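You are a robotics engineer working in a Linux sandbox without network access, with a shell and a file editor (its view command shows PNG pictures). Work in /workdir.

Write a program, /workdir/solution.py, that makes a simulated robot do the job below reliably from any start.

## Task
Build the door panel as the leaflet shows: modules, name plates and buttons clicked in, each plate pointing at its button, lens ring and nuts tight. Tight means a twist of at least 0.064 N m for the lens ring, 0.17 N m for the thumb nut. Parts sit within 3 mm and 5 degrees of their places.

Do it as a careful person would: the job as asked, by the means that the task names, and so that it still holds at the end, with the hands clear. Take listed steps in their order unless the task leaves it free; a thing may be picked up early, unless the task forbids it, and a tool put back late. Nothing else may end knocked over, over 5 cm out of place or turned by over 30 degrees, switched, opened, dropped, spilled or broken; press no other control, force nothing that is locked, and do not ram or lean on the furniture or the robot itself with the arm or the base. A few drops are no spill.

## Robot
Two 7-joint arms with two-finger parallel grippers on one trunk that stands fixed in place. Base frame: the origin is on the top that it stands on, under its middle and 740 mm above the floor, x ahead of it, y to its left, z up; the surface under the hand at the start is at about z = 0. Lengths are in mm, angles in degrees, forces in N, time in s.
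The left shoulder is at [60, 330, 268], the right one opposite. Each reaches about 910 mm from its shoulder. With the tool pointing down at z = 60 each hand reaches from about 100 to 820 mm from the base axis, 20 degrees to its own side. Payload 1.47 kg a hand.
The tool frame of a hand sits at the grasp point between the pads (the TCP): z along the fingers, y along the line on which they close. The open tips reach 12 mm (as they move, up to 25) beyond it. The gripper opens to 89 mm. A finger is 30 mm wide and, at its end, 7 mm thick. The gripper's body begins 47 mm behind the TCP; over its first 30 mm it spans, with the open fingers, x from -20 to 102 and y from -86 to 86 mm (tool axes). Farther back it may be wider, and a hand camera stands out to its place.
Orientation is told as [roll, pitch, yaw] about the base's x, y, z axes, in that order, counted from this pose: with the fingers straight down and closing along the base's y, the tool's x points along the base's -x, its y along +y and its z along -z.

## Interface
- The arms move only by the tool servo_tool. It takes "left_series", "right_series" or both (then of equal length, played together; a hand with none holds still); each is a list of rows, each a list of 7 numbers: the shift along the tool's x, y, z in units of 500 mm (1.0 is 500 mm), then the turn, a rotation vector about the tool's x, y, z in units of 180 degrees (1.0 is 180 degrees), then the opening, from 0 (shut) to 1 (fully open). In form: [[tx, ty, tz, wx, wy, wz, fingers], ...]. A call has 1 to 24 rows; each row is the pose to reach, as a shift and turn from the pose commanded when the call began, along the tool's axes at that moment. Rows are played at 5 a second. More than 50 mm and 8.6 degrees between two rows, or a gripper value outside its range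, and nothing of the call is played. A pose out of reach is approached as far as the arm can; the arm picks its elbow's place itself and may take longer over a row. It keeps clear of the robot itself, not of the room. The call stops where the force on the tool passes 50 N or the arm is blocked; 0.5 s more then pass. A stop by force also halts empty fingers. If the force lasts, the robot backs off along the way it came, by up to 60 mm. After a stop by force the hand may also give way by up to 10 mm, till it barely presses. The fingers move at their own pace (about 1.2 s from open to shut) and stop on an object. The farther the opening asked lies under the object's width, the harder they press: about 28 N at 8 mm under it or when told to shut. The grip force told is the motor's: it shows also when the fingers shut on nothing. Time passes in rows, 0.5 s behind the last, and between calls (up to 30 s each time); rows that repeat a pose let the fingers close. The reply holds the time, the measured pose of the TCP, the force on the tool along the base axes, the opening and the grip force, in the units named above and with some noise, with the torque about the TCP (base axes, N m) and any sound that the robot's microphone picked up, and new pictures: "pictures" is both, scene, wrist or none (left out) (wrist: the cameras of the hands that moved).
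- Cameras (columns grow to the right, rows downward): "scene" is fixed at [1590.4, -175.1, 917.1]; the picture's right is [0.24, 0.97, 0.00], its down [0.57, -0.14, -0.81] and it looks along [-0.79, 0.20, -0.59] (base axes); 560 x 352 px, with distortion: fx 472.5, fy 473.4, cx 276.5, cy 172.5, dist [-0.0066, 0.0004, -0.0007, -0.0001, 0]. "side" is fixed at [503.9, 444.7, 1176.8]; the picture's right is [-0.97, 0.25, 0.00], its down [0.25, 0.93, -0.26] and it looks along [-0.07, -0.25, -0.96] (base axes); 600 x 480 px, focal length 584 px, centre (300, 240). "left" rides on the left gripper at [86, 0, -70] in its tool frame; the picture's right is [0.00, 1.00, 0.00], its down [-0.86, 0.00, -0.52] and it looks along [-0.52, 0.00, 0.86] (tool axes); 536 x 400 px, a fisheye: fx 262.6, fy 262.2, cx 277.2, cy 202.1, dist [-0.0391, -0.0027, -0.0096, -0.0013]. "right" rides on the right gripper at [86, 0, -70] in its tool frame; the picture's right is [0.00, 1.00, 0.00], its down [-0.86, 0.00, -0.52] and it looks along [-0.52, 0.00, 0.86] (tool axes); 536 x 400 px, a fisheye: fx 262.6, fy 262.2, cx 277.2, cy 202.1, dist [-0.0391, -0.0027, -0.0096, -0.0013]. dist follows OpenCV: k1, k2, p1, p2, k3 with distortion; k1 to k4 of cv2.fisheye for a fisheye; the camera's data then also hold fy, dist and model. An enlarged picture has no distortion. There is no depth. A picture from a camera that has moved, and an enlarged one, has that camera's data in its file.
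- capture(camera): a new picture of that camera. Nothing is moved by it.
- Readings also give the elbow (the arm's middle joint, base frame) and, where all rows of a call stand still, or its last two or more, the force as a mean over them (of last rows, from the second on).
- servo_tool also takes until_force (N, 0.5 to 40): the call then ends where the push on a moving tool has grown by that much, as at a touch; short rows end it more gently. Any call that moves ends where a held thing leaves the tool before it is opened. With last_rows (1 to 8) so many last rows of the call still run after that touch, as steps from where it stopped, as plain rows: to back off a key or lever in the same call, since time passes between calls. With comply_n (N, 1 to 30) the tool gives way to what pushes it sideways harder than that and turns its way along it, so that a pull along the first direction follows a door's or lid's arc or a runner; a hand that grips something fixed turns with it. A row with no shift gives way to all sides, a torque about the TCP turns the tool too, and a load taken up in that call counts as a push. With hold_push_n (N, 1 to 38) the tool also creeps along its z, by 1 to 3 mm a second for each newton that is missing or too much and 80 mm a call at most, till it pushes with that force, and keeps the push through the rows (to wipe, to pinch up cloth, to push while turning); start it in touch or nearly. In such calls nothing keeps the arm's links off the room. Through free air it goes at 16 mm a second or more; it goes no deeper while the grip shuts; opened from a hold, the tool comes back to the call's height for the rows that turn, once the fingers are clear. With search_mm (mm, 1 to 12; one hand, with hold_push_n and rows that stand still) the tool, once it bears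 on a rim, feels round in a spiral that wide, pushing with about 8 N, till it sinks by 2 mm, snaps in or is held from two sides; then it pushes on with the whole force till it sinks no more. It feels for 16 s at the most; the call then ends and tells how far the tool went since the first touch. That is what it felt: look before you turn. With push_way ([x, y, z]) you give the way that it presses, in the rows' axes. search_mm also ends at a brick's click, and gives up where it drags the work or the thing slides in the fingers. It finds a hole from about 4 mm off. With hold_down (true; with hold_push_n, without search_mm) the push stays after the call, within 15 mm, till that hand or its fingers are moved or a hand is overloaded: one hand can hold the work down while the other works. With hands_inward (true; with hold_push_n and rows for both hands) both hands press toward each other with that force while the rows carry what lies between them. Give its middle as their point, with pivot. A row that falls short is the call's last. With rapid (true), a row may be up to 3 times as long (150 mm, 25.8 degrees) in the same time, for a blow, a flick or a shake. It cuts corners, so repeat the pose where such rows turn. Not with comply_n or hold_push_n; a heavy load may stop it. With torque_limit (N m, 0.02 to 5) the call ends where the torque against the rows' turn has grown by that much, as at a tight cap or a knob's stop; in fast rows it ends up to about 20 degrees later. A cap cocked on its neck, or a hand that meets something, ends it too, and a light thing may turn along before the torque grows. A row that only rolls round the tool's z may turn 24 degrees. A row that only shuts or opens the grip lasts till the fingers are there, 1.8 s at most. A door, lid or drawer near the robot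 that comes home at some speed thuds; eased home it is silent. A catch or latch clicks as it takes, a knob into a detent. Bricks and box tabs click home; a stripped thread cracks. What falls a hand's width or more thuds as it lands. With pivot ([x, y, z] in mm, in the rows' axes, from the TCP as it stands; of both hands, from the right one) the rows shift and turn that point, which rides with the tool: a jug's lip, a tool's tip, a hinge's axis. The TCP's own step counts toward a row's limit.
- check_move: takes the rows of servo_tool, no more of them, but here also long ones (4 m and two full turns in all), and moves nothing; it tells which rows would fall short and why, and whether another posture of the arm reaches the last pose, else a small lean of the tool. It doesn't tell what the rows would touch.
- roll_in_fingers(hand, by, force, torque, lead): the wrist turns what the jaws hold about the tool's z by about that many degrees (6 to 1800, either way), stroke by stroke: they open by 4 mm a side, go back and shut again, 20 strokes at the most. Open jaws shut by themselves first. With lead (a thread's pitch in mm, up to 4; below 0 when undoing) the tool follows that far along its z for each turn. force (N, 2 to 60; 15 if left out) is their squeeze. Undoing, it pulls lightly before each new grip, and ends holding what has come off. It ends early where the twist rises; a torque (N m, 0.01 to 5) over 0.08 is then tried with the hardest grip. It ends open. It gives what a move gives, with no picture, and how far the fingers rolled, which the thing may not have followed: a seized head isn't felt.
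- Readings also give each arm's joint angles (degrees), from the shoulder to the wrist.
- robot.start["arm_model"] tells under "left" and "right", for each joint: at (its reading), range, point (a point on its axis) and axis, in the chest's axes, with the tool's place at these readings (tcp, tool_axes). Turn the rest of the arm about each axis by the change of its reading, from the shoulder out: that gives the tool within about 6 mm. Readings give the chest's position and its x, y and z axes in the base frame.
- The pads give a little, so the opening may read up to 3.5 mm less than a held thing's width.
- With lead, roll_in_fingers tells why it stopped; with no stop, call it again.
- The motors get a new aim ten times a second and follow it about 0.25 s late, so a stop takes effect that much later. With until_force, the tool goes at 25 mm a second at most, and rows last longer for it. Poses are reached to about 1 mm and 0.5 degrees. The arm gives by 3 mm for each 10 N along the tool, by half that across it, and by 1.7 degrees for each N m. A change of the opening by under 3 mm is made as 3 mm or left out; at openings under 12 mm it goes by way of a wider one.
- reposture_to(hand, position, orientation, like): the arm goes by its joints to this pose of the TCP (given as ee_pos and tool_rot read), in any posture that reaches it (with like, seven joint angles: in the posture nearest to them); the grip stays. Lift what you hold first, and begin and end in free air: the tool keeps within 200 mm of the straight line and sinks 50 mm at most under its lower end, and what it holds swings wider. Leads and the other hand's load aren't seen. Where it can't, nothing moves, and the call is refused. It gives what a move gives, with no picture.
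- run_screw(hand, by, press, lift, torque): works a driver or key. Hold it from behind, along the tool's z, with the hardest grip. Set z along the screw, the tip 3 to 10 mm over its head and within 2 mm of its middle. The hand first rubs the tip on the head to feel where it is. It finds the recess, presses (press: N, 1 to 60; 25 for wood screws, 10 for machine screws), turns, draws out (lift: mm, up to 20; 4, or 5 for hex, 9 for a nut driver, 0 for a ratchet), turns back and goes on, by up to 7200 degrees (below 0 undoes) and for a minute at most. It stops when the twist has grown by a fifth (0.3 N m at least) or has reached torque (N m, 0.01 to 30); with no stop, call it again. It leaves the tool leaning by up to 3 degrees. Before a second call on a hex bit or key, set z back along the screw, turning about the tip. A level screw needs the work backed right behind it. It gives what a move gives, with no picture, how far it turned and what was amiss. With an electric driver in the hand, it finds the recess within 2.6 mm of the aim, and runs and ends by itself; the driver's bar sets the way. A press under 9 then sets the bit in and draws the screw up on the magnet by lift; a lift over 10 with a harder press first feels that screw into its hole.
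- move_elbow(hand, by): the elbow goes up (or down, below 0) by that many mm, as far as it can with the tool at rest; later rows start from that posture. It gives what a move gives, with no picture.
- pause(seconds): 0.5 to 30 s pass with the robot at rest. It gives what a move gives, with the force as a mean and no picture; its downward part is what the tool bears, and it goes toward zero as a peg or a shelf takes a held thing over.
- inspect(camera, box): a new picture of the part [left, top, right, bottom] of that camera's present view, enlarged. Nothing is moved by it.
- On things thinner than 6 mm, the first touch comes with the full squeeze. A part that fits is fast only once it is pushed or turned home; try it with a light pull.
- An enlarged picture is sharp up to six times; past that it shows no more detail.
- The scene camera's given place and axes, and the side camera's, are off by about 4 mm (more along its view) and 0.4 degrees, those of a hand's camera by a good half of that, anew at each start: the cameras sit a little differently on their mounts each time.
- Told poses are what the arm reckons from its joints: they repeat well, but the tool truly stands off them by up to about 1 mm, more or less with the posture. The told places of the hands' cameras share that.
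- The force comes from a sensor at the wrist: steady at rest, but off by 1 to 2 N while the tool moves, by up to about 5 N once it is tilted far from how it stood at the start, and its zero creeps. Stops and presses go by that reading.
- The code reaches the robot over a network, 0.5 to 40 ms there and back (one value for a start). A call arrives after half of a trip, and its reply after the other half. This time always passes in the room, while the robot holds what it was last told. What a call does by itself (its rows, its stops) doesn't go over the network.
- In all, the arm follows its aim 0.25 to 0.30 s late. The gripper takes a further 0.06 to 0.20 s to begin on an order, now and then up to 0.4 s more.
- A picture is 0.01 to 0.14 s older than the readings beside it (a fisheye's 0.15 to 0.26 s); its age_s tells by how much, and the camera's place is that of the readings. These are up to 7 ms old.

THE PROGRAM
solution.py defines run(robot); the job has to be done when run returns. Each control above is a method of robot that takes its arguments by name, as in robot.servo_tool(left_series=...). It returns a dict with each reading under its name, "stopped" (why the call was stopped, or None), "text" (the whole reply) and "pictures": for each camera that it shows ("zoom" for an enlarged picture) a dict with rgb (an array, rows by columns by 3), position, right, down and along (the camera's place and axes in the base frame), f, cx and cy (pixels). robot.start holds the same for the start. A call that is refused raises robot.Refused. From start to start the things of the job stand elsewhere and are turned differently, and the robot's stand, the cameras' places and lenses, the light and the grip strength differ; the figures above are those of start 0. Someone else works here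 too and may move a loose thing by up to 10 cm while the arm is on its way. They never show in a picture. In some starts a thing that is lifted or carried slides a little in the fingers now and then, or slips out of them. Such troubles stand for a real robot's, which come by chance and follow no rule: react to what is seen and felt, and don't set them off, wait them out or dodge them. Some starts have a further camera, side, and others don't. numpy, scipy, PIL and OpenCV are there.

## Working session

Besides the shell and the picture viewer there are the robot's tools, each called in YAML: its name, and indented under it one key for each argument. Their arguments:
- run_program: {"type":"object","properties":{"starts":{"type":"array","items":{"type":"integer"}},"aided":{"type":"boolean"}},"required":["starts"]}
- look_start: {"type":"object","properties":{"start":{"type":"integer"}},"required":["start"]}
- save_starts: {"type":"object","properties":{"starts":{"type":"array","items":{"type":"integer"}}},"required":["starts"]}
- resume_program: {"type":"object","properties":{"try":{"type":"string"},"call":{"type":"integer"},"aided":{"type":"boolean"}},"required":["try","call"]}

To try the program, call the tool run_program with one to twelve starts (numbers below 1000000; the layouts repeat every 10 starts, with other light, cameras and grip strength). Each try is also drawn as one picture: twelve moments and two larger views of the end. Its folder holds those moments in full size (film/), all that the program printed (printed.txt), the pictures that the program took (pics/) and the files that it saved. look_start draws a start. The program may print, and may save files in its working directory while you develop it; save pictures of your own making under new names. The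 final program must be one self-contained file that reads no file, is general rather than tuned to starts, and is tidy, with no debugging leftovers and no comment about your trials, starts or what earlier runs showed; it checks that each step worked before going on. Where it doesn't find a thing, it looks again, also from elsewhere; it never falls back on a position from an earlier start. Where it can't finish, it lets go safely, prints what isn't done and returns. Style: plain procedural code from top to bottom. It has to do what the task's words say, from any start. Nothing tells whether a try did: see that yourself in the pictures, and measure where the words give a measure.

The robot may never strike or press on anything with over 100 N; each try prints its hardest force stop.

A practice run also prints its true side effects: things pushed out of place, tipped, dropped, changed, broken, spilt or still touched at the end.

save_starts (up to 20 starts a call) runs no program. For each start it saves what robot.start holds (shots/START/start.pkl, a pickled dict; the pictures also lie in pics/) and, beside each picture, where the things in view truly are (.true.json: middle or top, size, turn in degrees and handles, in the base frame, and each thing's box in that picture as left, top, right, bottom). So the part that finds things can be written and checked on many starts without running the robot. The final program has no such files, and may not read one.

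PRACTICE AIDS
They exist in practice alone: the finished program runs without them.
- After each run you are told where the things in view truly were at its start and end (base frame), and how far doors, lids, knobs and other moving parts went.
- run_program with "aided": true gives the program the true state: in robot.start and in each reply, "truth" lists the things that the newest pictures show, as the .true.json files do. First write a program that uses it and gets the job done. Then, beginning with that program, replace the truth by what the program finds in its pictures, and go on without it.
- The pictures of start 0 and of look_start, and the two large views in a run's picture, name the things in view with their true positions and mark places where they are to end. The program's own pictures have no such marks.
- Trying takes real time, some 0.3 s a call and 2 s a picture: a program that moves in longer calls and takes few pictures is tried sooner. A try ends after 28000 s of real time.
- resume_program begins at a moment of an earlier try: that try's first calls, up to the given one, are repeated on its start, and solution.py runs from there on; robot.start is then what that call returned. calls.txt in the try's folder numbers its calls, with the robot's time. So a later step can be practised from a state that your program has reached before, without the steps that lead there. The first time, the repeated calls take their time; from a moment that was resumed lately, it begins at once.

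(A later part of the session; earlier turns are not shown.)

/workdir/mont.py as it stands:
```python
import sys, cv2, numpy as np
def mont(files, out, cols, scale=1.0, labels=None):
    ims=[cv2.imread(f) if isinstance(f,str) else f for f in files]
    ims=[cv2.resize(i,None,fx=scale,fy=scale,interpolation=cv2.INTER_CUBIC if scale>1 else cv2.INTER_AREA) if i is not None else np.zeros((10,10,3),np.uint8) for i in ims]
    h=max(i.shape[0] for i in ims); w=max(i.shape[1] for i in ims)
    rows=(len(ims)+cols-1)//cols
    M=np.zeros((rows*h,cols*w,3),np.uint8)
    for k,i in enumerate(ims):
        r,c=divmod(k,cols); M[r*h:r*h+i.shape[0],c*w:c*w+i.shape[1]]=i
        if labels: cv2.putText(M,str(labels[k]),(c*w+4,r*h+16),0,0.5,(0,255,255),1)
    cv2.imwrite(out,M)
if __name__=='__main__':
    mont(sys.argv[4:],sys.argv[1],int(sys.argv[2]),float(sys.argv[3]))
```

View /workdir/v/a.png

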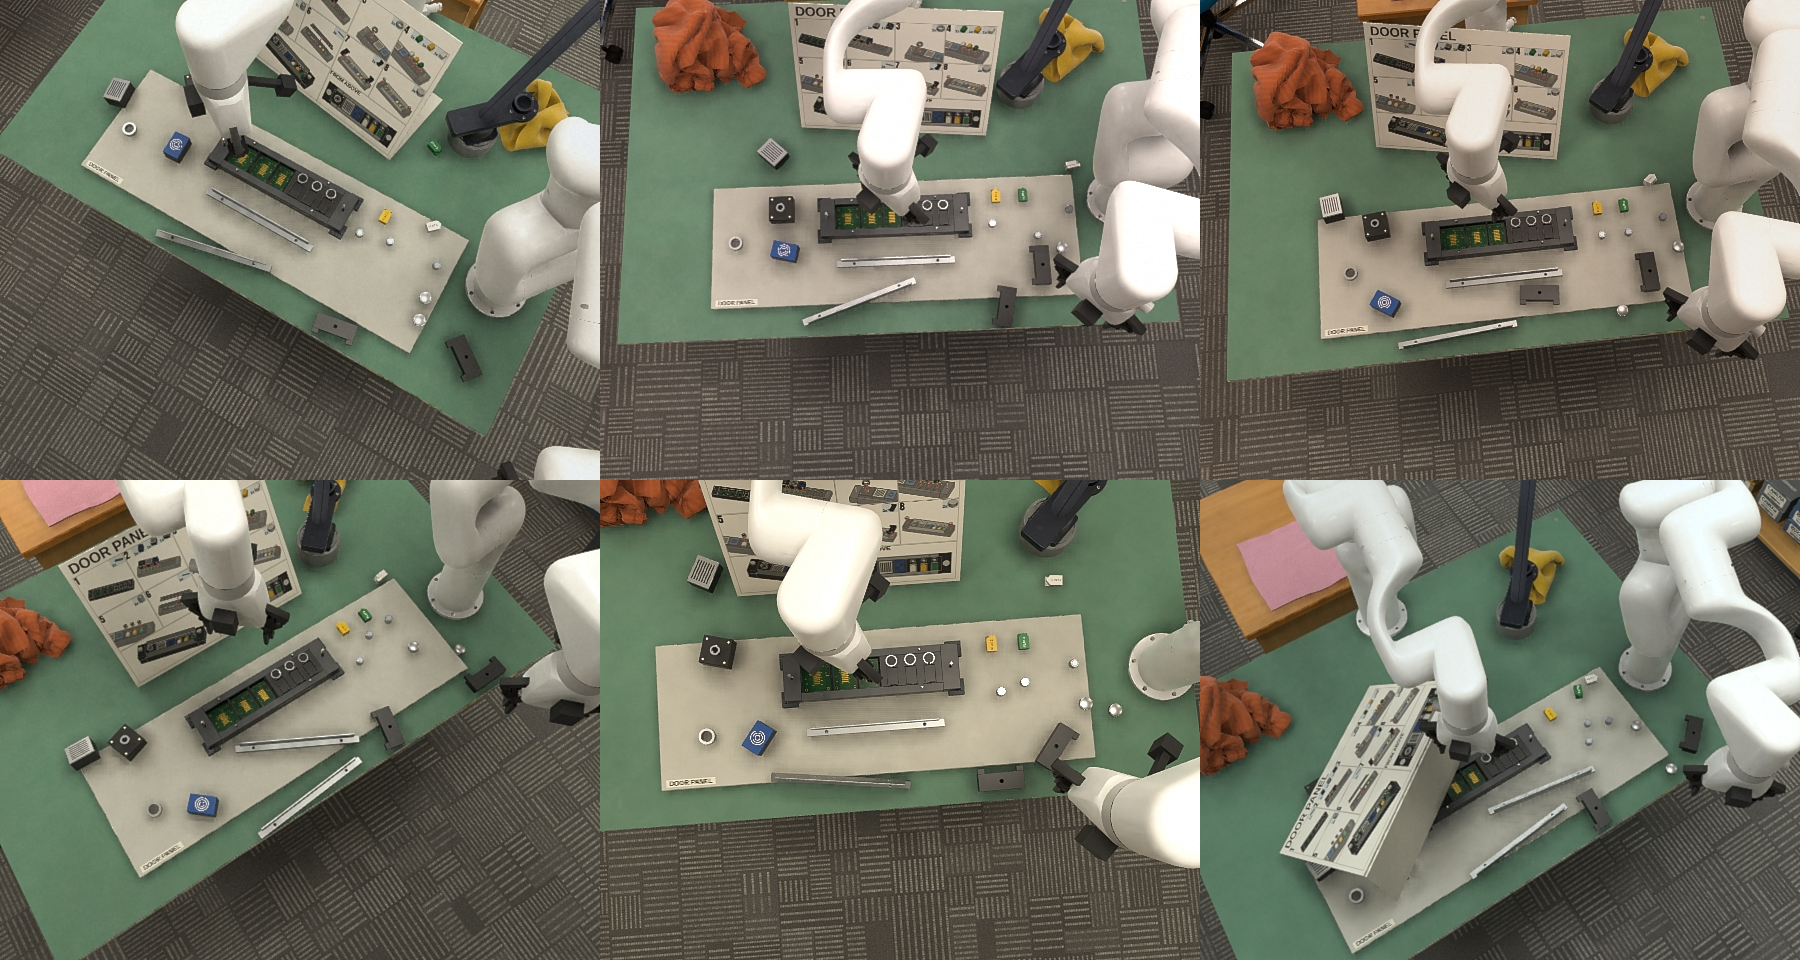

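View /workdir/v/b.png

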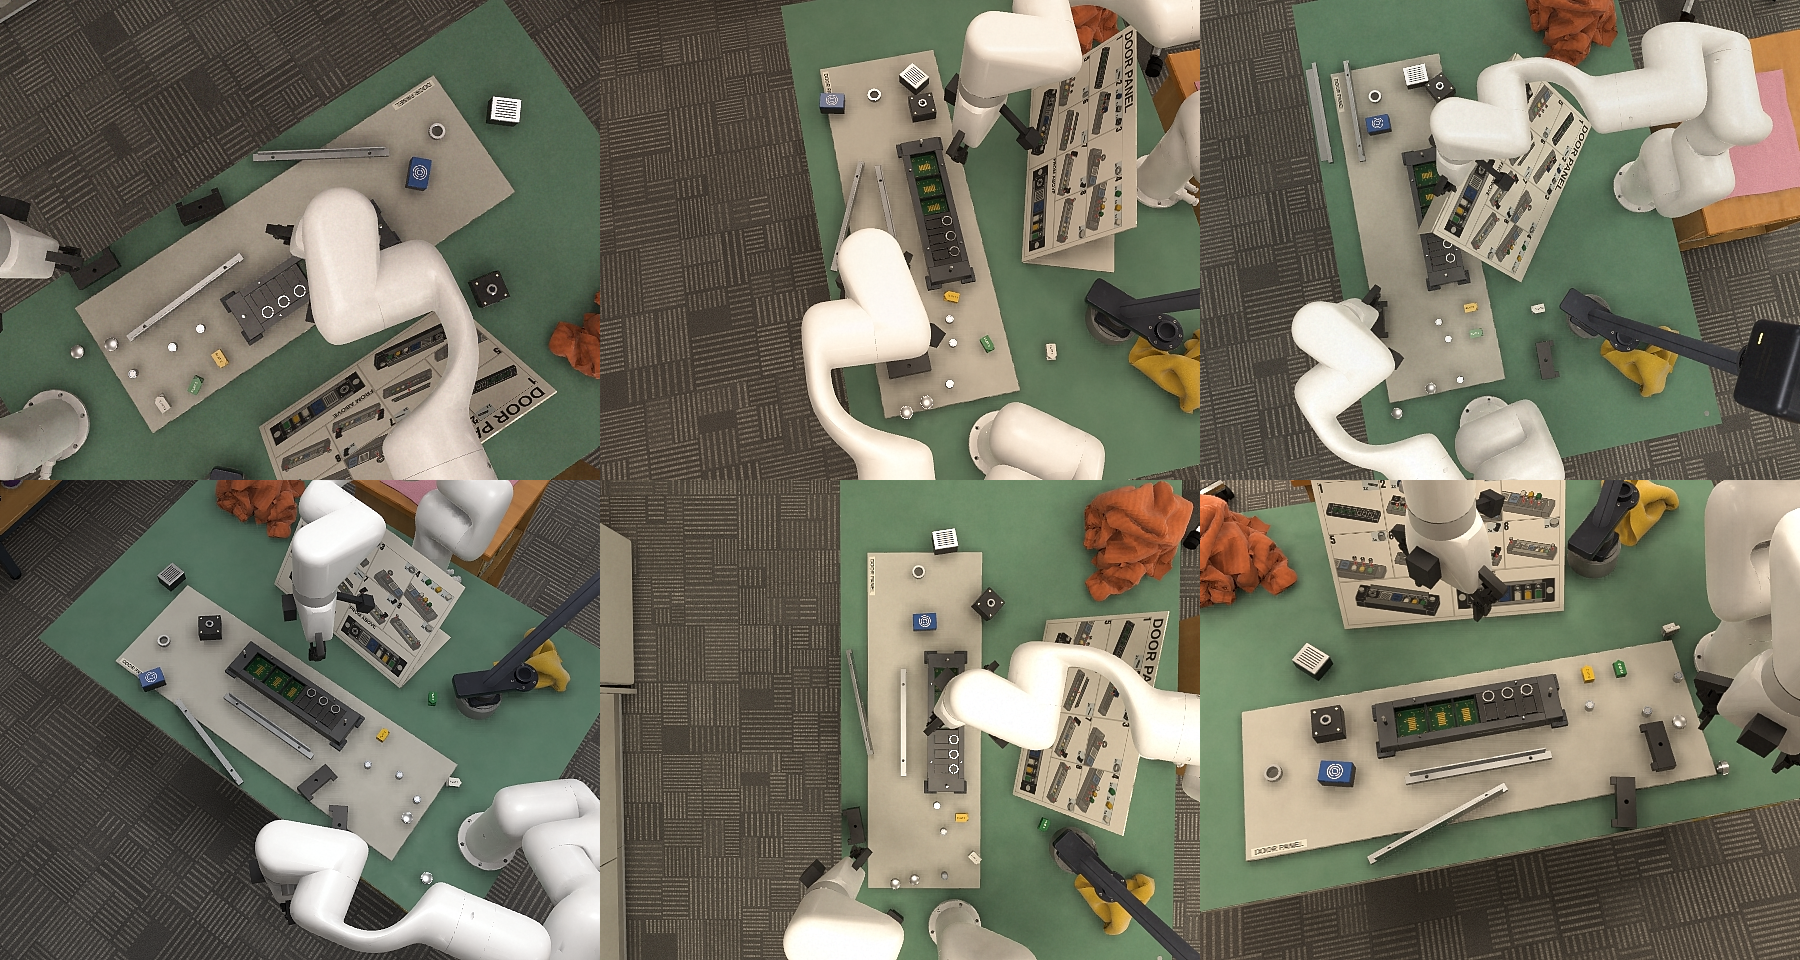

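View /workdir/v/c.png

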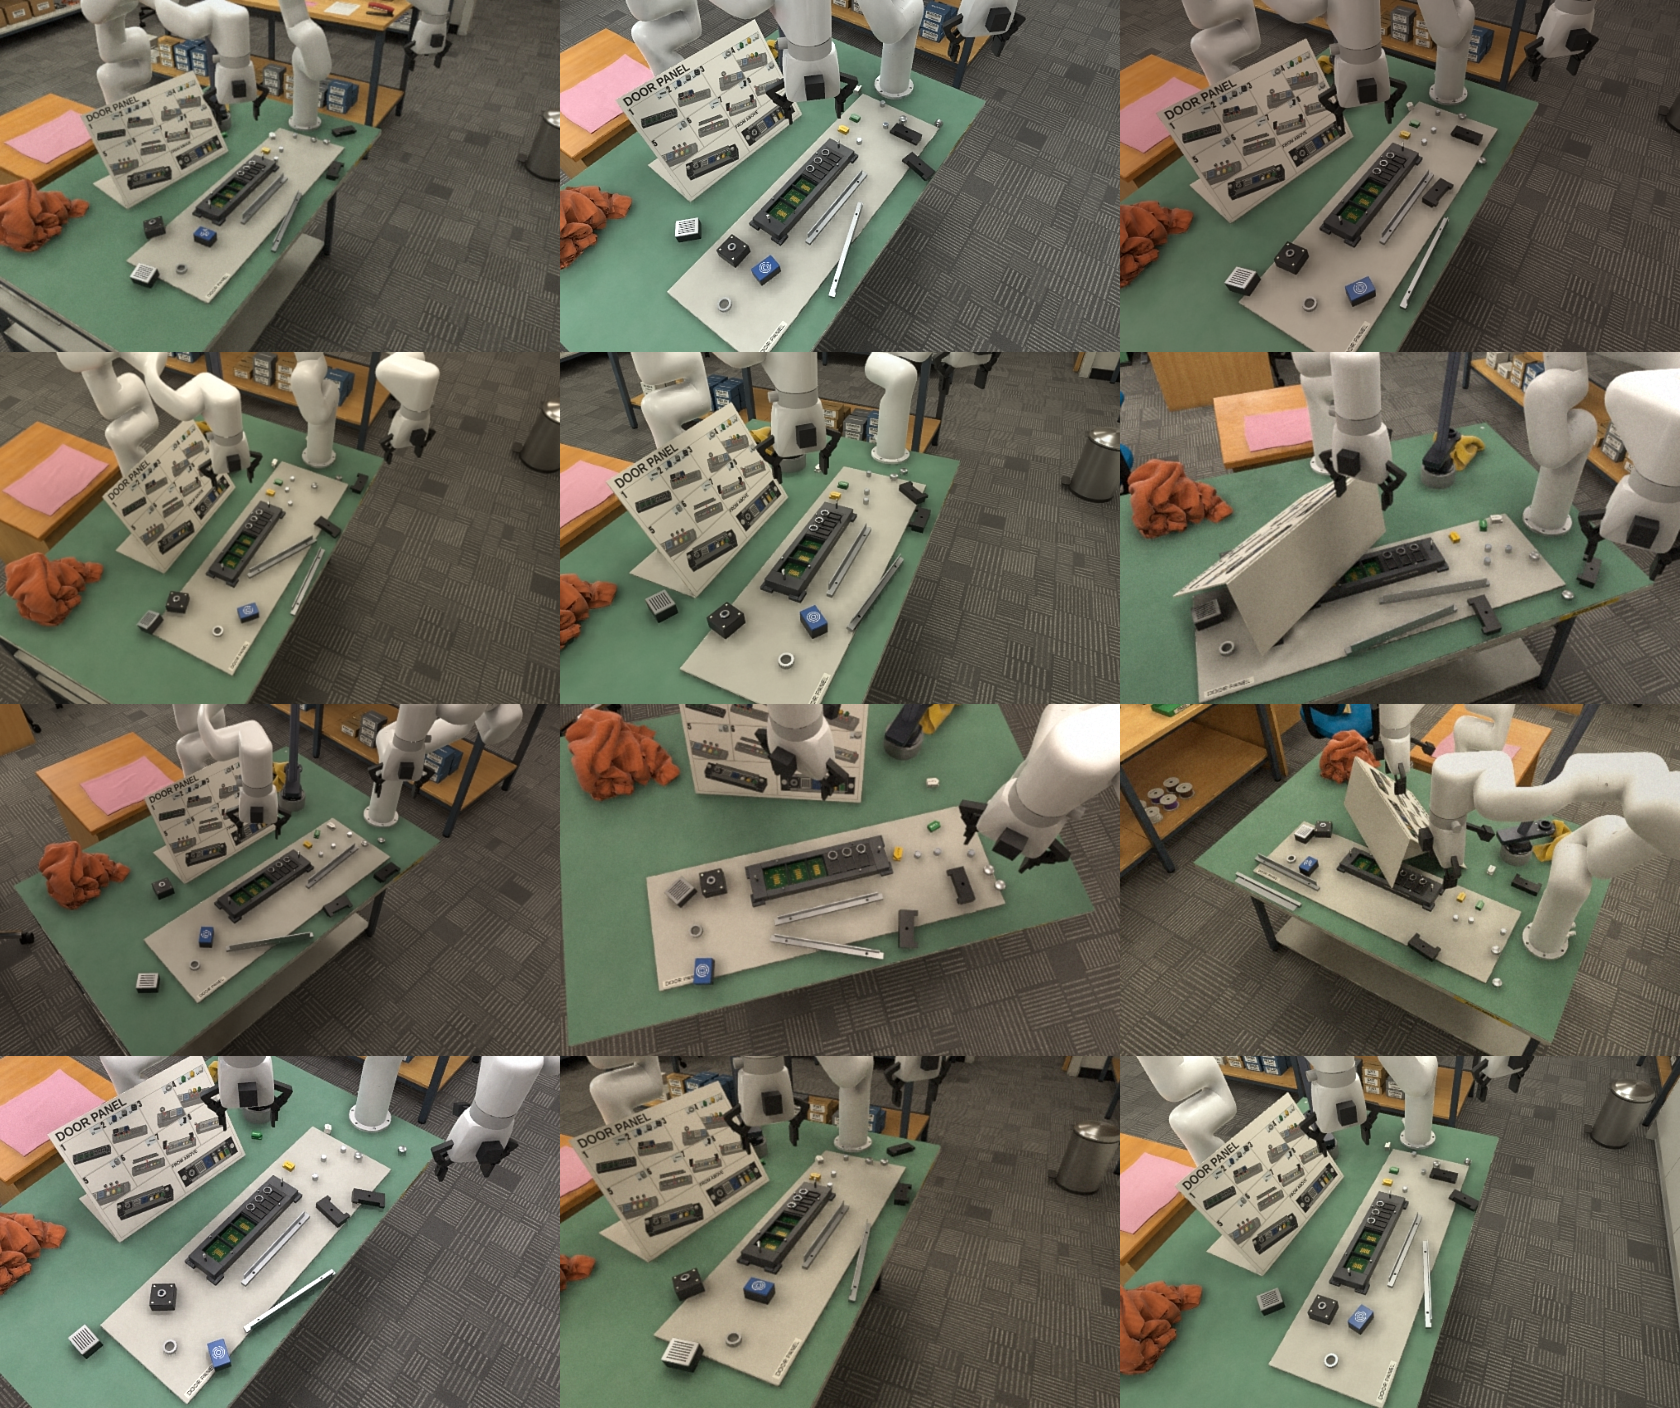

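```bash
cd /workdir && cat > truth.py <<'E'
import json,glob,pickle,sys
def truth(s):
    T=[]
    for f in sorted(glob.glob(f'shots/{s}/pics/*.true.json')):
        for t in json.load(open(f))['things']:
            t=dict(t); t.pop('box',None)
            if t not in T: T.append(t)
    return T
if __name__=='__main__':
  for s in map(int,sys.argv[1:]):
    d=pickle.load(open(f'shots/{s}/start.pkl','rb'))
    print('---',s,list(d['pictures']),d['left_ee_pos'],d['left_tool_rot'],d['right_ee_pos'],d['right_tool_rot'],d['chest position'])
    for t in sorted(truth(s),key=lambda t:t['name']): print('  ',t['name'],t['centre'],t['size'],t['yaw'],t['tilt'],t['foot_top_z'],{k:v for k,v in t.items() if k not in('name','centre','size','yaw','tilt','foot_top_z')} or '')
E
python3 truth.py 0 10 1 5 8; for s in $(seq 0 19); do python3 truth.py $s | head -1; done
```

```text
--- 0 ['scene', 'right', 'left', 'side'] [260.1, 676.8, 286.3] [-0.1, -0.1, -0.1] [500.5, -4.5, 311.3] [0.0, 0.0, 0.0] [0.1, -0.1, 267.8]
   call button [300.0, 153.0, 16.0] [16.0, 16.0, 16.0] 153.0 0 [8.0, 24.0] 
   call button [244.0, 186.0, 16.0] [16.0, 16.0, 16.0] 96.0 0 [8.0, 24.0] 
   call button [167.0, 259.0, 16.0] [16.0, 16.0, 16.0] -46.0 0 [8.0, 24.0] 
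   camera module [550.0, -264.0, 24.0] [52.0, 54.0, 36.0] -177.0 10 [0.0, 48.0] 
   end block [174.0, 449.0, 10.0] [41.0, 84.0, 20.0] -173.0 0 [0.0, 20.0] 
   end block [403.0, 329.0, 10.0] [41.0, 84.0, 20.0] -125.0 0 [0.0, 20.0] 
   green name plate [85.0, 6.0, 8.0] [18.0, 30.0, 15.0] 23.0 0 [0.0, 15.0] 
   lens ring [718.0, -204.0, 14.0] [29.0, 29.0, 11.0] 111.0 0 [8.0, 19.0] 
   reader module [625.0, -130.0, 23.0] [36.0, 54.0, 30.0] 138.0 0 [8.0, 38.0] 
   side rail [494.0, 70.0, 23.0] [254.0, 14.0, 30.0] 135.0 0 [8.0, 38.0] 
   side rail [603.0, 110.0, 20.0] [254.0, 14.0, 30.0] 147.0 9 [0.0, 40.0] 
   speaker module [724.0, -294.0, 19.0] [44.0, 54.0, 30.0] 144.0 11 [0.0, 39.0] 
   thumb nut [211.0, 317.0, 16.0] [23.0, 23.0, 16.0] -88.0 0 [8.0, 24.0] 
   thumb nut [236.0, 356.0, 16.0] [23.0, 23.0, 16.0] 149.0 0 [8.0, 24.0] 
   white name plate [146.0, 177.0, 16.0] [18.0, 30.0, 15.0] 90.0 0 [8.0, 23.0] 
   yellow name plate [237.0, 131.0, 16.0] [18.0, 30.0, 15.0] 135.0 0 [8.0, 23.0] 
--- 10 ['scene', 'right', 'left', 'side'] [388.5, 339.1, 277.2] [0.0, 0.2, -0.1] [461.3, -40.8, 262.6] [0.0, 0.0, -0.1] [0.1, -0.2, 267.8]
   call button [300.0, 153.0, 16.0] [16.0, 16.0, 16.0] 153.0 0 [8.0, 24.0] 
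   call button [244.0, 186.0, 16.0] [16.0, 16.0, 16.0] 96.0 0 [8.0, 24.0] 
   call button [167.0, 259.0, 16.0] [16.0, 16.0, 16.0] -46.0 0 [8.0, 24.0] 
   camera module [550.0, -264.0, 24.0] [52.0, 54.0, 36.0] -177.0 10 [0.0, 48.0] 
   end block [174.0, 449.0, 10.0] [41.0, 84.0, 20.0] -173.0 0 [0.0, 20.0] 
   end block [403.0, 329.0, 10.0] [41.0, 84.0, 20.0] -125.0 0 [0.0, 20.0] 
   green name plate [85.0, 6.0, 8.0] [18.0, 30.0, 15.0] 23.0 0 [0.0, 15.0] 
   lens ring [718.0, -204.0, 14.0] [29.0, 29.0, 11.0] 111.0 0 [8.0, 19.0] 
   reader module [625.0, -130.0, 23.0] [36.0, 54.0, 30.0] 138.0 0 [8.0, 38.0] 
   side rail [494.0, 70.0, 23.0] [254.0, 14.0, 30.0] 135.0 0 [8.0, 38.0] 
   side rail [603.0, 110.0, 20.0] [254.0, 14.0, 30.0] 147.0 9 [0.0, 40.0] 
   speaker module [724.0, -294.0, 19.0] [44.0, 54.0, 30.0] 144.0 11 [0.0, 39.0] 
   thumb nut [211.0, 317.0, 16.0] [23.0, 23.0, 16.0] -88.0 0 [8.0, 24.0] 
   thumb nut [236.0, 356.0, 16.0] [23.0, 23.0, 16.0] 149.0 0 [8.0, 24.0] 
   white name plate [146.0, 177.0, 16.0] [18.0, 30.0, 15.0] 90.0 0 [8.0, 23.0] 
   yellow name plate [237.0, 131.0, 16.0] [18.0, 30.0, 15.0] 135.0 0 [8.0, 23.0] 
--- 1 ['scene', 'right', 'left', 'side'] [377.3, 387.4, 351.1] [0.0, 0.0, 0.0] [462.5, 27.1, 313.4] [0.0, -0.1, -0.1] [0.0, 0.1, 267.8]
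   call button [290.0, 167.0, 16.0] [16.0, 16.0, 16.0] 42.0 0 [8.0, 24.0] 
   call button [243.0, 257.0, 16.0] [16.0, 16.0, 16.0] -54.0 0 [8.0, 24.0] 
   call button [151.0, 269.0, 16.0] [16.0, 16.0, 16.0] -112.0 0 [8.0, 24.0] 
   camera module [580.0, -191.0, 26.0] [52.0, 54.0, 36.0] 135.0 0 [8.0, 44.0] 
   end block [410.0, 304.0, 16.0] [41.0, 84.0, 20.0] 123.0 7 [0.0, 31.0] 
   end block [291.0, 303.0, 18.0] [41.0, 84.0, 20.0] 135.0 0 [8.0, 28.0] 
   green name plate [194.0, 173.0, 16.0] [18.0, 30.0, 15.0] 135.0 0 [8.0, 23.0] 
   lens ring [701.0, -214.0, 14.0] [29.0, 29.0, 11.0] -59.0 0 [8.0, 19.0] 
   reader module [641.0, -120.0, 23.0] [36.0, 54.0, 30.0] -149.0 0 [8.0, 38.0] 
   side rail [494.0, 70.0, 23.0] [254.0, 14.0, 30.0] 135.0 0 [8.0, 38.0] 
   side rail [610.0, 71.0, 23.0] [254.0, 14.0, 30.0] -26.0 0 [8.0, 38.0] 
   speaker module [500.0, -300.0, 15.0] [44.0, 54.0, 30.0] 2.0 0 [0.0, 30.0] 
   thumb nut [228.0, 313.0, 16.0] [23.0, 23.0, 16.0] -117.0 0 [8.0, 24.0] 
   thumb nut [258.0, 415.0, 11.0] [23.0, 23.0, 16.0] -141.0 84 [-5.0, 27.0] 
   white name plate [65.0, 210.0, 9.0] [18.0, 30.0, 15.0] 65.0 90 [0.0, 18.0] 
   yellow name plate [237.0, 131.0, 16.0] [18.0, 30.0, 15.0] 135.0 0 [8.0, 23.0] 
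--- 5 ['scene', 'right', 'left', 'side'] [439.1, 466.6, 264.2] [0.0, 0.0, 0.0] [462.4, 6.3, 269.8] [0.0, 0.0, 0.1] [0.0, -0.1, 268.0]
   call button [285.0, 230.0, 16.0] [16.0, 16.0, 16.0] -9.0 0 [8.0, 24.0] 
   call button [240.0, 219.0, 16.0] [16.0, 16.0, 16.0] 135.0 0 [8.0, 24.0] 
   call button [223.0, 266.0, 16.0] [16.0, 16.0, 16.0] 148.0 0 [8.0, 24.0] 
   camera module [531.0, -320.0, 18.0] [52.0, 54.0, 36.0] 139.0 0 [0.0, 36.0] 
   end block [441.0, 266.0, 16.0] [41.0, 84.0, 20.0] 133.0 8 [0.0, 32.0] 
   end block [212.0, 454.0, 10.0] [41.0, 84.0, 20.0] 86.0 0 [0.0, 20.0] 
   green name plate [165.0, 185.0, 16.0] [18.0, 30.0, 15.0] -68.0 0 [8.0, 23.0] 
   lens ring [728.0, -177.0, 14.0] [29.0, 29.0, 11.0] 135.0 0 [8.0, 19.0] 
   reader module [662.0, -113.0, 23.0] [36.0, 54.0, 30.0] 132.0 0 [8.0, 38.0] 
   side rail [421.0, 149.0, 23.0] [254.0, 14.0, 30.0] -54.0 0 [8.0, 38.0] 
   side rail [541.0, 124.0, 23.0] [254.0, 14.0, 30.0] -40.0 0 [8.0, 38.0] 
   speaker module [684.0, -264.0, 23.0] [44.0, 54.0, 30.0] -127.0 0 [8.0, 38.0] 
   thumb nut [223.0, 329.0, 16.0] [23.0, 23.0, 16.0] 135.0 0 [8.0, 24.0] 
   thumb nut [308.0, 420.0, 8.0] [23.0, 23.0, 16.0] -113.0 0 [0.0, 16.0] 
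   white name plate [126.0, 209.0, 16.0] [18.0, 30.0, 15.0] 32.0 0 [8.0, 23.0] 
   yellow name plate [237.0, 131.0, 16.0] [18.0, 30.0, 15.0] 135.0 0 [8.0, 23.0] 
--- 8 ['scene', 'right', 'left', 'side'] [370.5, 277.1, 343.9] [0.0, 0.0, -0.1] [382.9, -82.6, 323.5] [0.1, 0.0, -0.1] [0.1, -0.0, 267.9]
   call button [280.0, 199.0, 16.0] [16.0, 16.0, 16.0] 14.0 0 [8.0, 24.0] 
   call button [240.0, 219.0, 16.0] [16.0, 16.0, 16.0] 135.0 0 [8.0, 24.0] 
   call button [167.0, 280.0, 16.0] [16.0, 16.0, 16.0] -35.0 0 [8.0, 24.0] 
   camera module [588.0, -265.0, 26.0] [52.0, 54.0, 36.0] -108.0 0 [8.0, 44.0] 
   end block [398.0, 270.0, 18.0] [41.0, 84.0, 20.0] 36.0 0 [8.0, 28.0] 
   end block [25.0, 134.0, 10.0] [41.0, 84.0, 20.0] 43.0 0 [0.0, 20.0] 
   green name plate [194.0, 173.0, 16.0] [18.0, 30.0, 15.0] 135.0 0 [8.0, 23.0] 
   lens ring [711.0, -164.0, 14.0] [29.0, 29.0, 11.0] 44.0 0 [8.0, 19.0] 
   reader module [661.0, -109.0, 23.0] [36.0, 54.0, 30.0] 135.0 0 [8.0, 38.0] 
   side rail [733.0, -108.0, 23.0] [254.0, 14.0, 30.0] 134.0 0 [8.0, 38.0] 
   side rail [804.0, -55.0, 7.0] [254.0, 14.0, 30.0] -45.0 90 [0.0, 14.0] 
   speaker module [654.0, -258.0, 23.0] [44.0, 54.0, 30.0] 137.0 0 [8.0, 38.0] 
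   thumb nut [212.0, 332.0, 16.0] [23.0, 23.0, 16.0] -137.0 0 [8.0, 24.0] 
   thumb nut [245.0, 421.0, 8.0] [23.0, 23.0, 16.0] -88.0 0 [0.0, 16.0] 
   white name plate [106.0, 48.0, 8.0] [18.0, 30.0, 15.0] -45.0 0 [0.0, 15.0] 
   yellow name plate [237.0, 131.0, 16.0] [18.0, 30.0, 15.0] 135.0 0 [8.0, 23.0] 
--- 0 ['scene', 'right', 'left', 'side'] [260.1, 676.8, 286.3] [-0.1, -0.1, -0.1] [500.5, -4.5, 311.3] [0.0, 0.0, 0.0] [0.1, -0.1, 267.8]
--- 1 ['scene', 'right', 'left', 'side'] [377.3, 387.4, 351.1] [0.0, 0.0, 0.0] [462.5, 27.1, 313.4] [0.0, -0.1, -0.1] [0.0, 0.1, 267.8]
--- 2 ['scene', 'right', 'left', 'side'] [421.7, 425.6, 298.8] [0.0, 0.0, 0.1] [462.3, -18.9, 282.8] [0.0, 0.1, 0.0] [0.0, 0.0, 268.0]
--- 3 ['scene', 'right', 'left', 'side'] [424.1, 436.6, 280.2] [0.0, 0.0, 0.0] [386.7, -63.6, 288.4] [0.0, 0.0, 0.0] [-0.0, -0.0, 268.0]
--- 4 ['scene', 'right', 'left', 'side'] [401.5, 301.6, 362.2] [0.1, 0.1, -0.1] [451.8, -99.7, 254.7] [0.0, 0.0, 0.0] [-0.0, -0.0, 268.2]
--- 5 ['scene', 'right', 'left', 'side'] [439.1, 466.6, 264.2] [0.0, 0.0, 0.0] [462.4, 6.3, 269.8] [0.0, 0.0, 0.1] [0.0, -0.1, 268.0]
--- 6 ['scene', 'right', 'left', 'side'] [363.9, 285.5, 351.7] [0.0, 0.0, 0.0] [455.4, -82.4, 269.5] [0.1, -0.1, 0.0] [0.0, 0.1, 267.9]
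--- 7 ['scene', 'right', 'left', 'side'] [348.6, 304.3, 342.2] [0.0, 0.0, 0.0] [389.8, -39.8, 328.0] [0.0, 0.0, 0.0] [0.0, 0.0, 268.0]
--- 8 ['scene', 'right', 'left', 'side'] [370.5, 277.1, 343.9] [0.0, 0.0, -0.1] [382.9, -82.6, 323.5] [0.1, 0.0, -0.1] [0.1, -0.0, 267.9]
--- 9 ['scene', 'right', 'left', 'side'] [501.7, 382.3, 257.5] [0.0, -0.1, 0.1] [388.3, -47.6, 334.6] [0.0, 0.0, 0.0] [-0.2, -0.1, 268.0]
--- 10 ['scene', 'right', 'left', 'side'] [388.5, 339.1, 277.2] [0.0, 0.2, -0.1] [461.3, -40.8, 262.6] [0.0, 0.0, -0.1] [0.1, -0.2, 267.8]
--- 11 ['scene', 'right', 'left', 'side'] [366.8, 380.7, 334.2] [-0.2, 0.0, 0.0] [390.3, -33.6, 325.5] [0.0, 0.0, 0.0] [-0.0, 0.1, 268.0]
--- 12 ['scene', 'right', 'left', 'side'] [460.0, 364.4, 304.5] [0.0, 0.0, 0.1] [462.5, 11.0, 290.0] [0.0, -0.1, 0.0] [-0.0, -0.1, 268.0]
--- 13 ['scene', 'right', 'left', 'side'] [470.3, 427.3, 291.4] [0.0, 0.0, 0.1] [387.3, -59.7, 299.4] [-0.1, 0.0, 0.1] [0.1, -0.1, 268.0]
--- 14 ['scene', 'right', 'left', 'side'] [378.1, 267.4, 346.4] [0.0, 0.0, 0.0] [386.9, -61.6, 329.9] [0.0, 0.0, 0.1] [0.1, -0.1, 268.0]
--- 15 ['scene', 'right', 'left', 'side'] [359.9, 507.9, 362.6] [-0.1, 0.0, 0.0] [462.2, 23.6, 309.7] [0.0, 0.0, 0.0] [-0.1, -0.1, 267.8]
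--- 16 ['scene', 'right', 'left', 'side'] [407.0, 290.9, 267.7] [0.0, 0.0, -0.1] [449.6, -109.8, 258.4] [0.0, 0.0, 0.0] [-0.2, 0.1, 268.0]
--- 17 ['scene', 'right', 'left', 'side'] [427.1, 476.6, 274.1] [0.1, 0.0, 0.0] [497.9, -13.5, 342.8] [0.0, 0.1, 0.1] [0.2, 0.1, 268.0]
--- 18 ['scene', 'right', 'left', 'side'] [360.7, 290.3, 350.0] [0.0, 0.0, 0.3] [390.4, -30.6, 295.1] [0.0, 0.0, 0.0] [0.0, -0.0, 268.0]
--- 19 ['scene', 'right', 'left', 'side'] [393.4, 244.0, 336.6] [-0.1, -0.1, 0.1] [382.1, -87.2, 315.1] [0.0, 0.0, 0.0] [-0.1, -0.1, 267.9]
```

```bash
cd /workdir && cat > solution.py <<'E'
import cv2, numpy as np
def run(robot):
    s=robot.start
    for i,b in enumerate([[50,20,240,170],[50,20,150,100],[130,10,240,100],[60,90,170,170],[140,60,240,140]]):
        r=robot.inspect(camera='scene',box=b)
        print({k:(v if k!='rgb' else v.shape) for k,v in r['pictures']['zoom'].items()})
        print(r['text'])
    r=robot.inspect(camera='side',box=[210,180,380,260])
    r=robot.inspect(camera='side',box=[210,180,310,260])
    r=robot.inspect(camera='side',box=[290,180,390,260])
    r=robot.inspect(camera='right',box=[200,0,400,150])
    print({k:(v if k!='rgb' else v.shape) for k,v in r['pictures']['zoom'].items()})
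    print([m for m in dir(robot) if not m.startswith('_')])
E
```

```text
(no output)
```

run_program:
  starts: [1]
  aided: true

```text
start 1: the program ran to its end; ended at 0 s after 9 calls; force stops 0; side effects: none; picture: runs/002_start1/film.png
truly, at the start (base frame, mm): side rail middle [494.0, 70.0, 23.0], turned 135.0 degrees; end block middle [410.0, 304.0, 16.0], turned 123.0 degrees; side rail middle [610.0, 71.0, 23.0], turned -26.0 degrees; end block middle [291.0, 303.0, 18.0], turned 135.0 degrees; camera module middle [580.0, -191.0, 26.0], turned 135.0 degrees; speaker module middle [500.0, -300.0, 15.0], turned 2.0 degrees; reader module middle [641.0, -120.0, 23.0], turned -149.0 degrees; lens ring middle [701.0, -214.0, 14.0], turned -59.0 degrees; white name plate middle [65.0, 210.0, 9.0], turned 65.0 degrees; call button middle [290.0, 167.0, 16.0], turned 42.0 degrees; yellow name plate middle [237.0, 131.0, 16.0], turned 135.0 degrees; call button middle [243.0, 257.0, 16.0], turned -54.0 degrees; green name plate middle [194.0, 173.0, 16.0], turned 135.0 degrees; call button middle [151.0, 269.0, 16.0], turned -112.0 degrees; thumb nut middle [228.0, 313.0, 16.0], turned -117.0 degrees; thumb nut middle [258.0, 415.0, 11.0], turned -141.0 degrees
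truly, at the end (base frame, mm): side rail middle [494.0, 70.0, 23.0], turned 135.0 degrees; end block middle [410.0, 304.0, 16.0], turned 123.0 degrees; side rail middle [610.0, 71.0, 23.0], turned -26.0 degrees; end block middle [291.0, 303.0, 18.0], turned 135.0 degrees; camera module middle [580.0, -191.0, 26.0], turned 135.0 degrees; speaker module middle [500.0, -300.0, 15.0], turned 2.0 degrees; reader module middle [641.0, -120.0, 23.0], turned -149.0 degrees; lens ring middle [701.0, -214.0, 14.0], turned -59.0 degrees; white name plate middle [65.0, 210.0, 9.0], turned 65.0 degrees; call button middle [290.0, 167.0, 16.0], turned 42.0 degrees; yellow name plate middle [237.0, 131.0, 16.0], turned 135.0 degrees; call button middle [243.0, 257.0, 16.0], turned -54.0 degrees; green name plate middle [194.0, 173.0, 16.0], turned 135.0 degrees; call button middle [151.0, 269.0, 16.0], turned -112.0 degrees; thumb nut middle [228.0, 313.0, 16.0], turned -117.0 degrees; thumb nut middle [258.0, 415.0, 11.0], turned -141.0 degrees
{'position': array([1052.8,  -22.2,  873.6]), 'right': array([0.1702, 0.9854, 0.    ]), 'down': array([ 0.7766, -0.1341, -0.6155]), 'along': array([-0.6065,  0.1048, -0.7881]), 'f': 949.1, 'cx': 587.2, 'cy': 355.5, 'age_s': 0.048, 'rgb': (350, 560, 3)}
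2.33 times; it has an f, cx and cy of its own
{'position': array([1052.8,  -22.2,  873.6]), 'right': array([0.1702, 0.9854, 0.    ]), 'down': array([ 0.7766, -0.1341, -0.6155]), 'along': array([-0.6065,  0.1048, -0.7881]), 'f': 1778.3, 'cx': 1052.5, 'cy': 666.2, 'age_s': 0.045, 'rgb': (350, 560, 3)}
4.37 times; it has an f, cx and cy of its own
{'position': array([1052.8,  -22.2,  873.6]), 'right': array([0.1702, 0.9854, 0.    ]), 'down': array([ 0.7766, -0.1341, -0.6155]), 'along': array([-0.6065,  0.1048, -0.7881]), 'f': 1583.3, 'cx': 636.2, 'cy': 631.5, 'age_s': 0.019, 'rgb': (350, 560, 3)}
3.89 times; it has an f, cx and cy of its own
{'position': array([1052.8,  -22.2,  873.6]), 'right': array([0.1702, 0.9854, 0.    ]), 'down': array([ 0.7766, -0.1341, -0.6155]), 'along': array([-0.6065,  0.1048, -0.7881]), 'f': 1780.2, 'cx': 987.3, 'cy': 360.4, 'age_s': 0.016, 'rgb': (350, 560, 3)}
4.38 times; it has an f, cx and cy of its own
{'position': array([1052.8,  -22.2,  873.6]), 'right': array([0.1702, 0.9854, 0.    ]), 'down': array([ 0.7766, -0.1341, -0.6155]), 'along': array([-0.6065,  0.1048, -0.7881]), 'f': 1782.1, 'cx': 658.9, 'cy': 491.9, 'age_s': 0.046, 'rgb': (350, 560, 3)}
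4.38 times; it has an f, cx and cy of its own
{'position': array([377.1,  26.9, 383.6]), 'right': array([ 1.5e-03,  1.0e+00, -8.0e-04]), 'down': array([ 0.8549, -0.0009,  0.5188]), 'along': array([ 0.5188, -0.0016, -0.8549]), 'f': 476.8, 'cx': 194.7, 'cy': 597.2, 'age_s': 0.2, 'rgb': (536, 536, 3)}
['Refused', 'start']
```

```bash
cd /workdir && ls -R runs | head -50; cat runs/002_start1/calls.txt; python3 mont.py v/a.png 3 1 $(ls runs/002_start1/pics/*zoom*.png)
```

```text
runs:
002_start1

runs/002_start1:
calls.txt
film
film.png
pics
printed.txt
solution.py

runs/002_start1/film:
00_0s.png
01_0s.png
02_0s.png
03_0s.png
04_0s.png
05_0s.png
06_0s.png
07_0s.png
08_0s.png
09_0s.png
10_0s.png
11_0s.png

runs/002_start1/pics:
000_left.json
000_left.png
000_right.json
000_right.png
000_scene.json
000_scene.png
000_side.json
000_side.png
001_zoom.json
001_zoom.png
002_zoom.json
002_zoom.png
003_zoom.json
003_zoom.png
004_zoom.json
004_zoom.png
005_zoom.json
005_zoom.png
006_zoom.json
006_zoom.png
007_zoom.json
007_zoom.png
008_zoom.json
008_zoom.png
1 0.1 s inspect
2 0.1 s inspect
3 0.1 s inspect
4 0.1 s inspect
5 0.2 s inspect
6 0.2 s inspect
7 0.2 s inspect
8 0.3 s inspect
9 0.3 s inspect
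```

View /workdir/v/a.png

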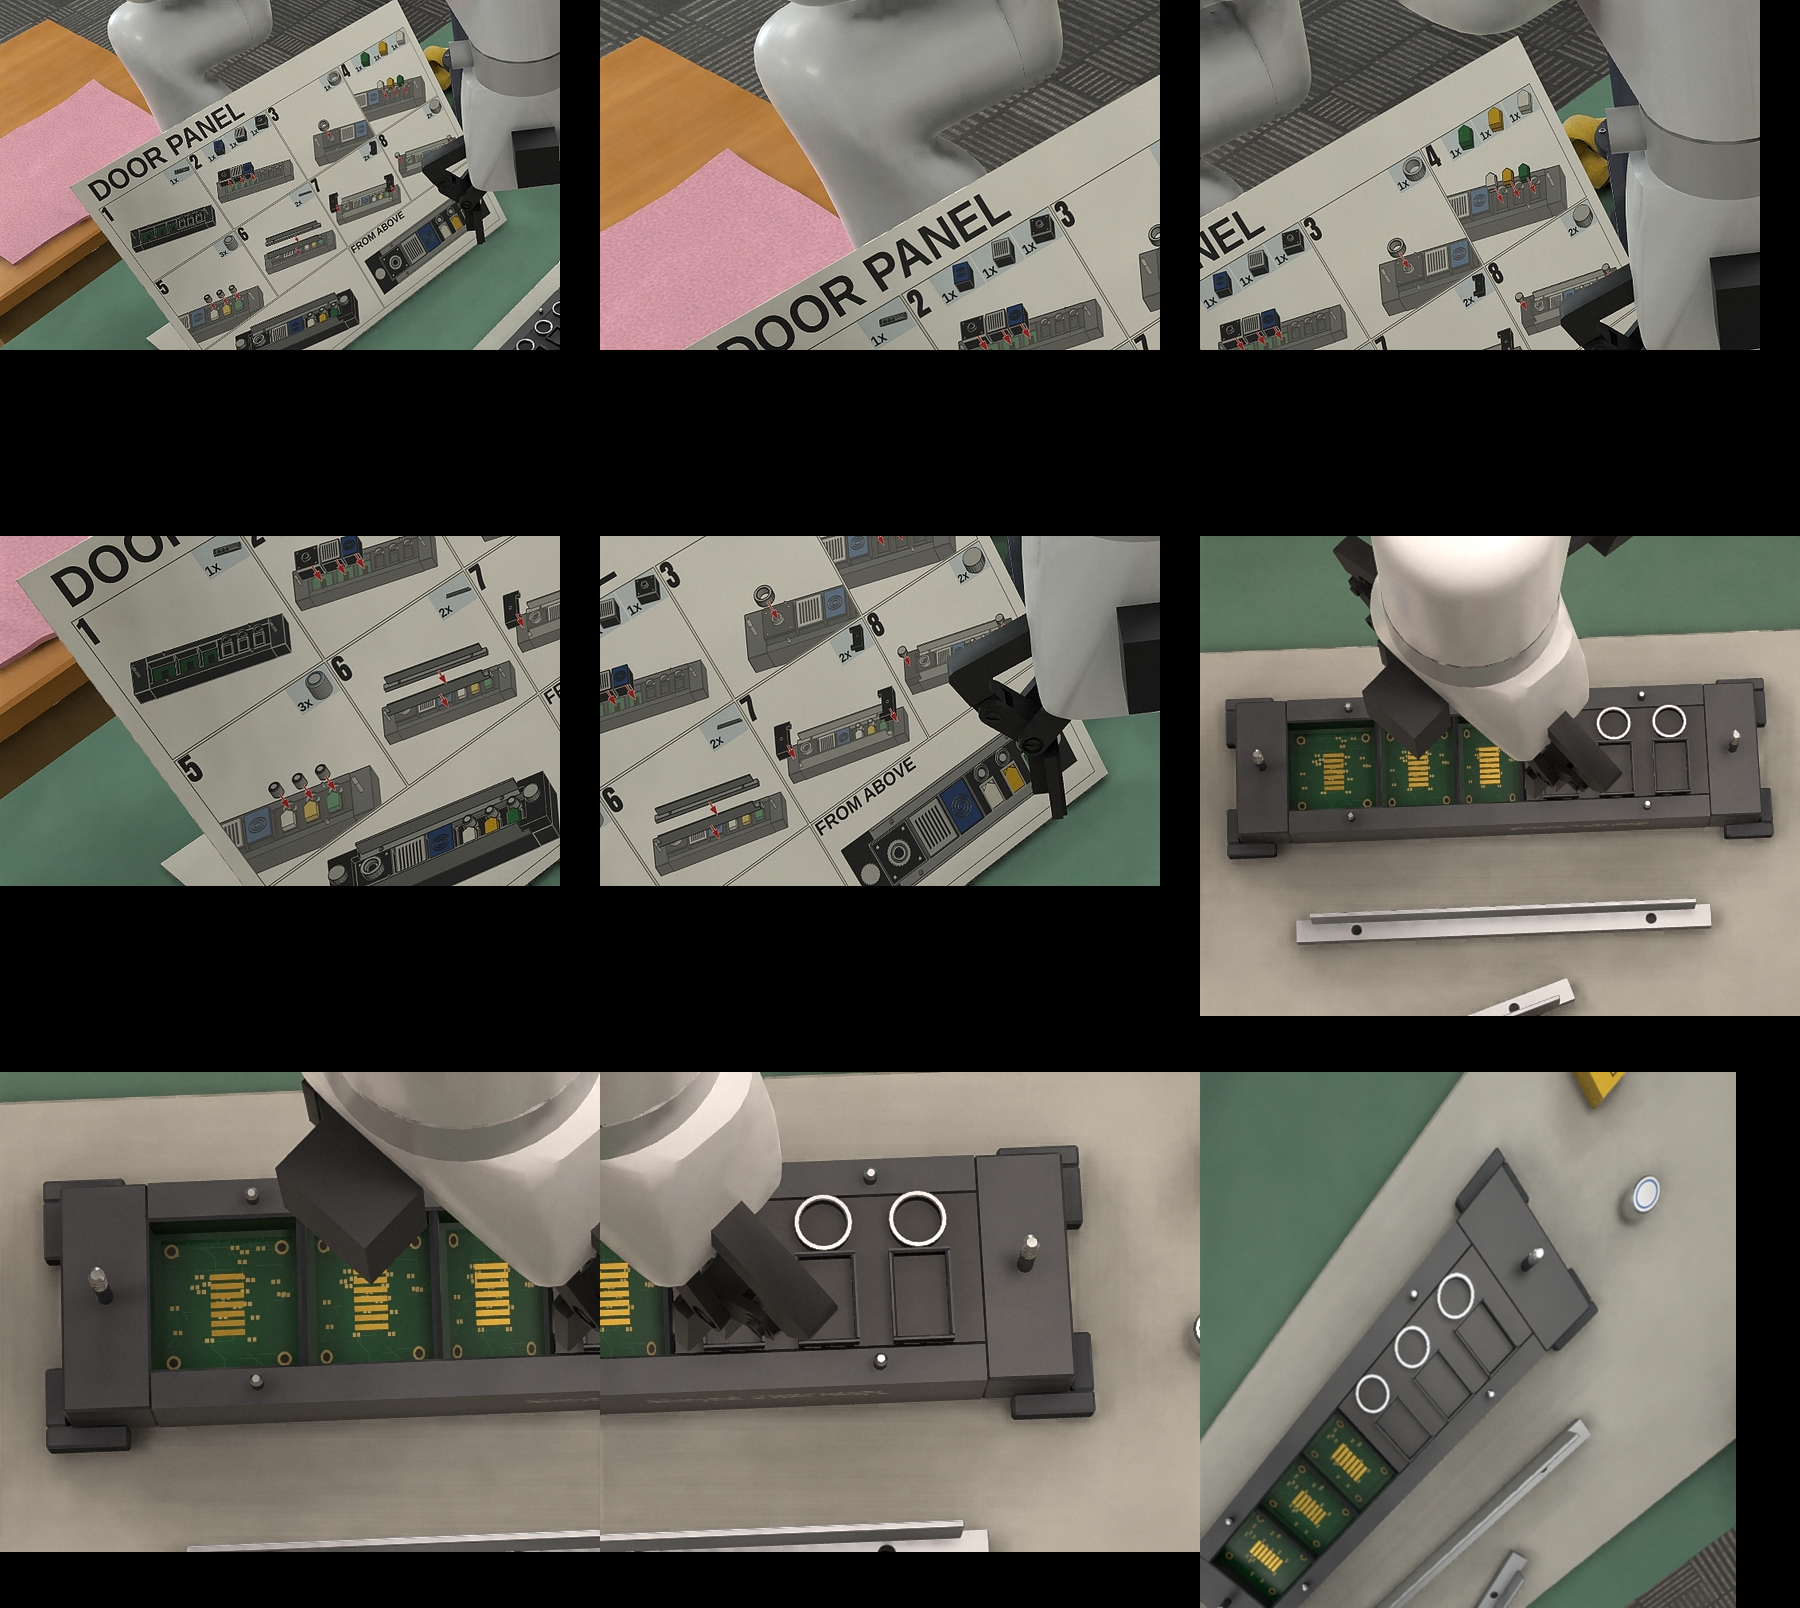

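```bash
cd /workdir && cat > xlib.py <<'E'
import cv2, numpy as np
from scipy.spatial.transform import Rotation as Rot
R0=np.diag([-1.,1.,-1.])
S={}
def A(*v): return np.array(v,float)
def unit(v): v=np.asarray(v,float); return v/np.linalg.norm(v)
def rpy2R(r): return Rot.from_euler('xyz',r,degrees=True).as_matrix()@R0
def R2rpy(R): return Rot.from_matrix(R@R0).as_euler('xyz',degrees=True)
def down(yaw): return rpy2R([0,0,yaw])
def rv(v): return Rot.from_rotvec(np.radians(v)).as_matrix()
def init(robot):
    S['robot']=robot; S['r']=dict(robot.start); S['grip']={h:min(1,robot.start[h+'_finger_gap']/88.8) for h in('left','right')}
def call(name,**k):
    r=getattr(S['robot'],name)(**k)
    S['r'].update({a:b for a,b in r.items() if a not in('pictures',)})
    return r
def pose(h): return np.array(S['r'][h+'_ee_pos'],float), rpy2R(S['r'][h+'_tool_rot'])
def rows_to(h,p,R,g=None,step=45,astep=8,hold=0,n=None):
    p0,Ra=pose(h)
    d=Ra.T@(np.asarray(p,float)-p0); w=Rot.from_matrix(Ra.T@R).as_rotvec(degrees=True)
    n=n or max(1,int(np.ceil(max(np.linalg.norm(d)/step,np.linalg.norm(w)/astep))))
    g=S['grip'][h] if g is None else g
    return [[*(d*k/n/500),*(w*k/n/180),g] for k in list(range(1,n+1))+[n]*hold]
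def move(h,p=None,R=None,gap=None,step=45,astep=8,hold=0,**k):
    if gap is not None: S['grip'][h]=float(np.clip(gap/88.8,0,1))
    p=pose(h)[0] if p is None else p; R=pose(h)[1] if R is None else R
    while True:
        rows=rows_to(h,p,R,step=step,astep=astep,hold=hold)
        r=call('servo_tool',**{h+'_series':[[float(x) for x in w] for w in rows[:24]]},**k)
        if len(rows)<=24 or r['stopped']: return r
def st(h):
    r=S['r']; return f"{h} t={r['time']} p={r[h+'_ee_pos']} rpy={r[h+'_tool_rot']} F={r[h+'_wrist_force']} T={r[h+'_ft_torque']} gap={r[h+'_finger_gap']} gf={r[h+'_grasp_force']} q={r[h+'_joint angles']}"
CAM_P=A(86,0,-70); CAM_A=unit([-0.515,0,0.857])
def look_pose(target,dist,R):
    return np.asarray(target,float)-R@(CAM_P+CAM_A*dist)
def camdown(yaw,tilt=31): return down(yaw)@rv([0,tilt,0])
def zoom(h,z,c=(277,202)):
    w=200/z*1.34
    return call('inspect',camera=h,box=[int(c[0]-w),int(c[1]-w*0.746),int(c[0]+w),int(c[1]+w*0.746)])['pictures']['zoom']
E
cat > mk.sh <<'E'
#!/bin/bash
cat xlib.py $1 > solution.py
E
chmod +x mk.sh
cat > e1.py <<'E'
def run(robot):
    init(robot)
    h='right'
    # look at the leaflet
    R=down(-135)@rv([0,-10,0])
    p=look_pose([290,-150,130],400,R); print(p)
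    r=call('check_move',right_series=[[float(x) for x in rows_to(h,p,R,n=1)[0]]]); print(r['text'])
    r=move(h,p+A(0,0,100),R); print(r['text'])
    r=move(h,p,R,pictures='both'); print(r['text'])
    z=zoom(h,2)
    for cy in (130,200,270):
        for cx in (170,240,310,380):
            z=zoom(h,6,(cx,cy)); print(z['f'],z['rgb'].shape)
E
./mk.sh e1.py
```

```text
(no output)
```

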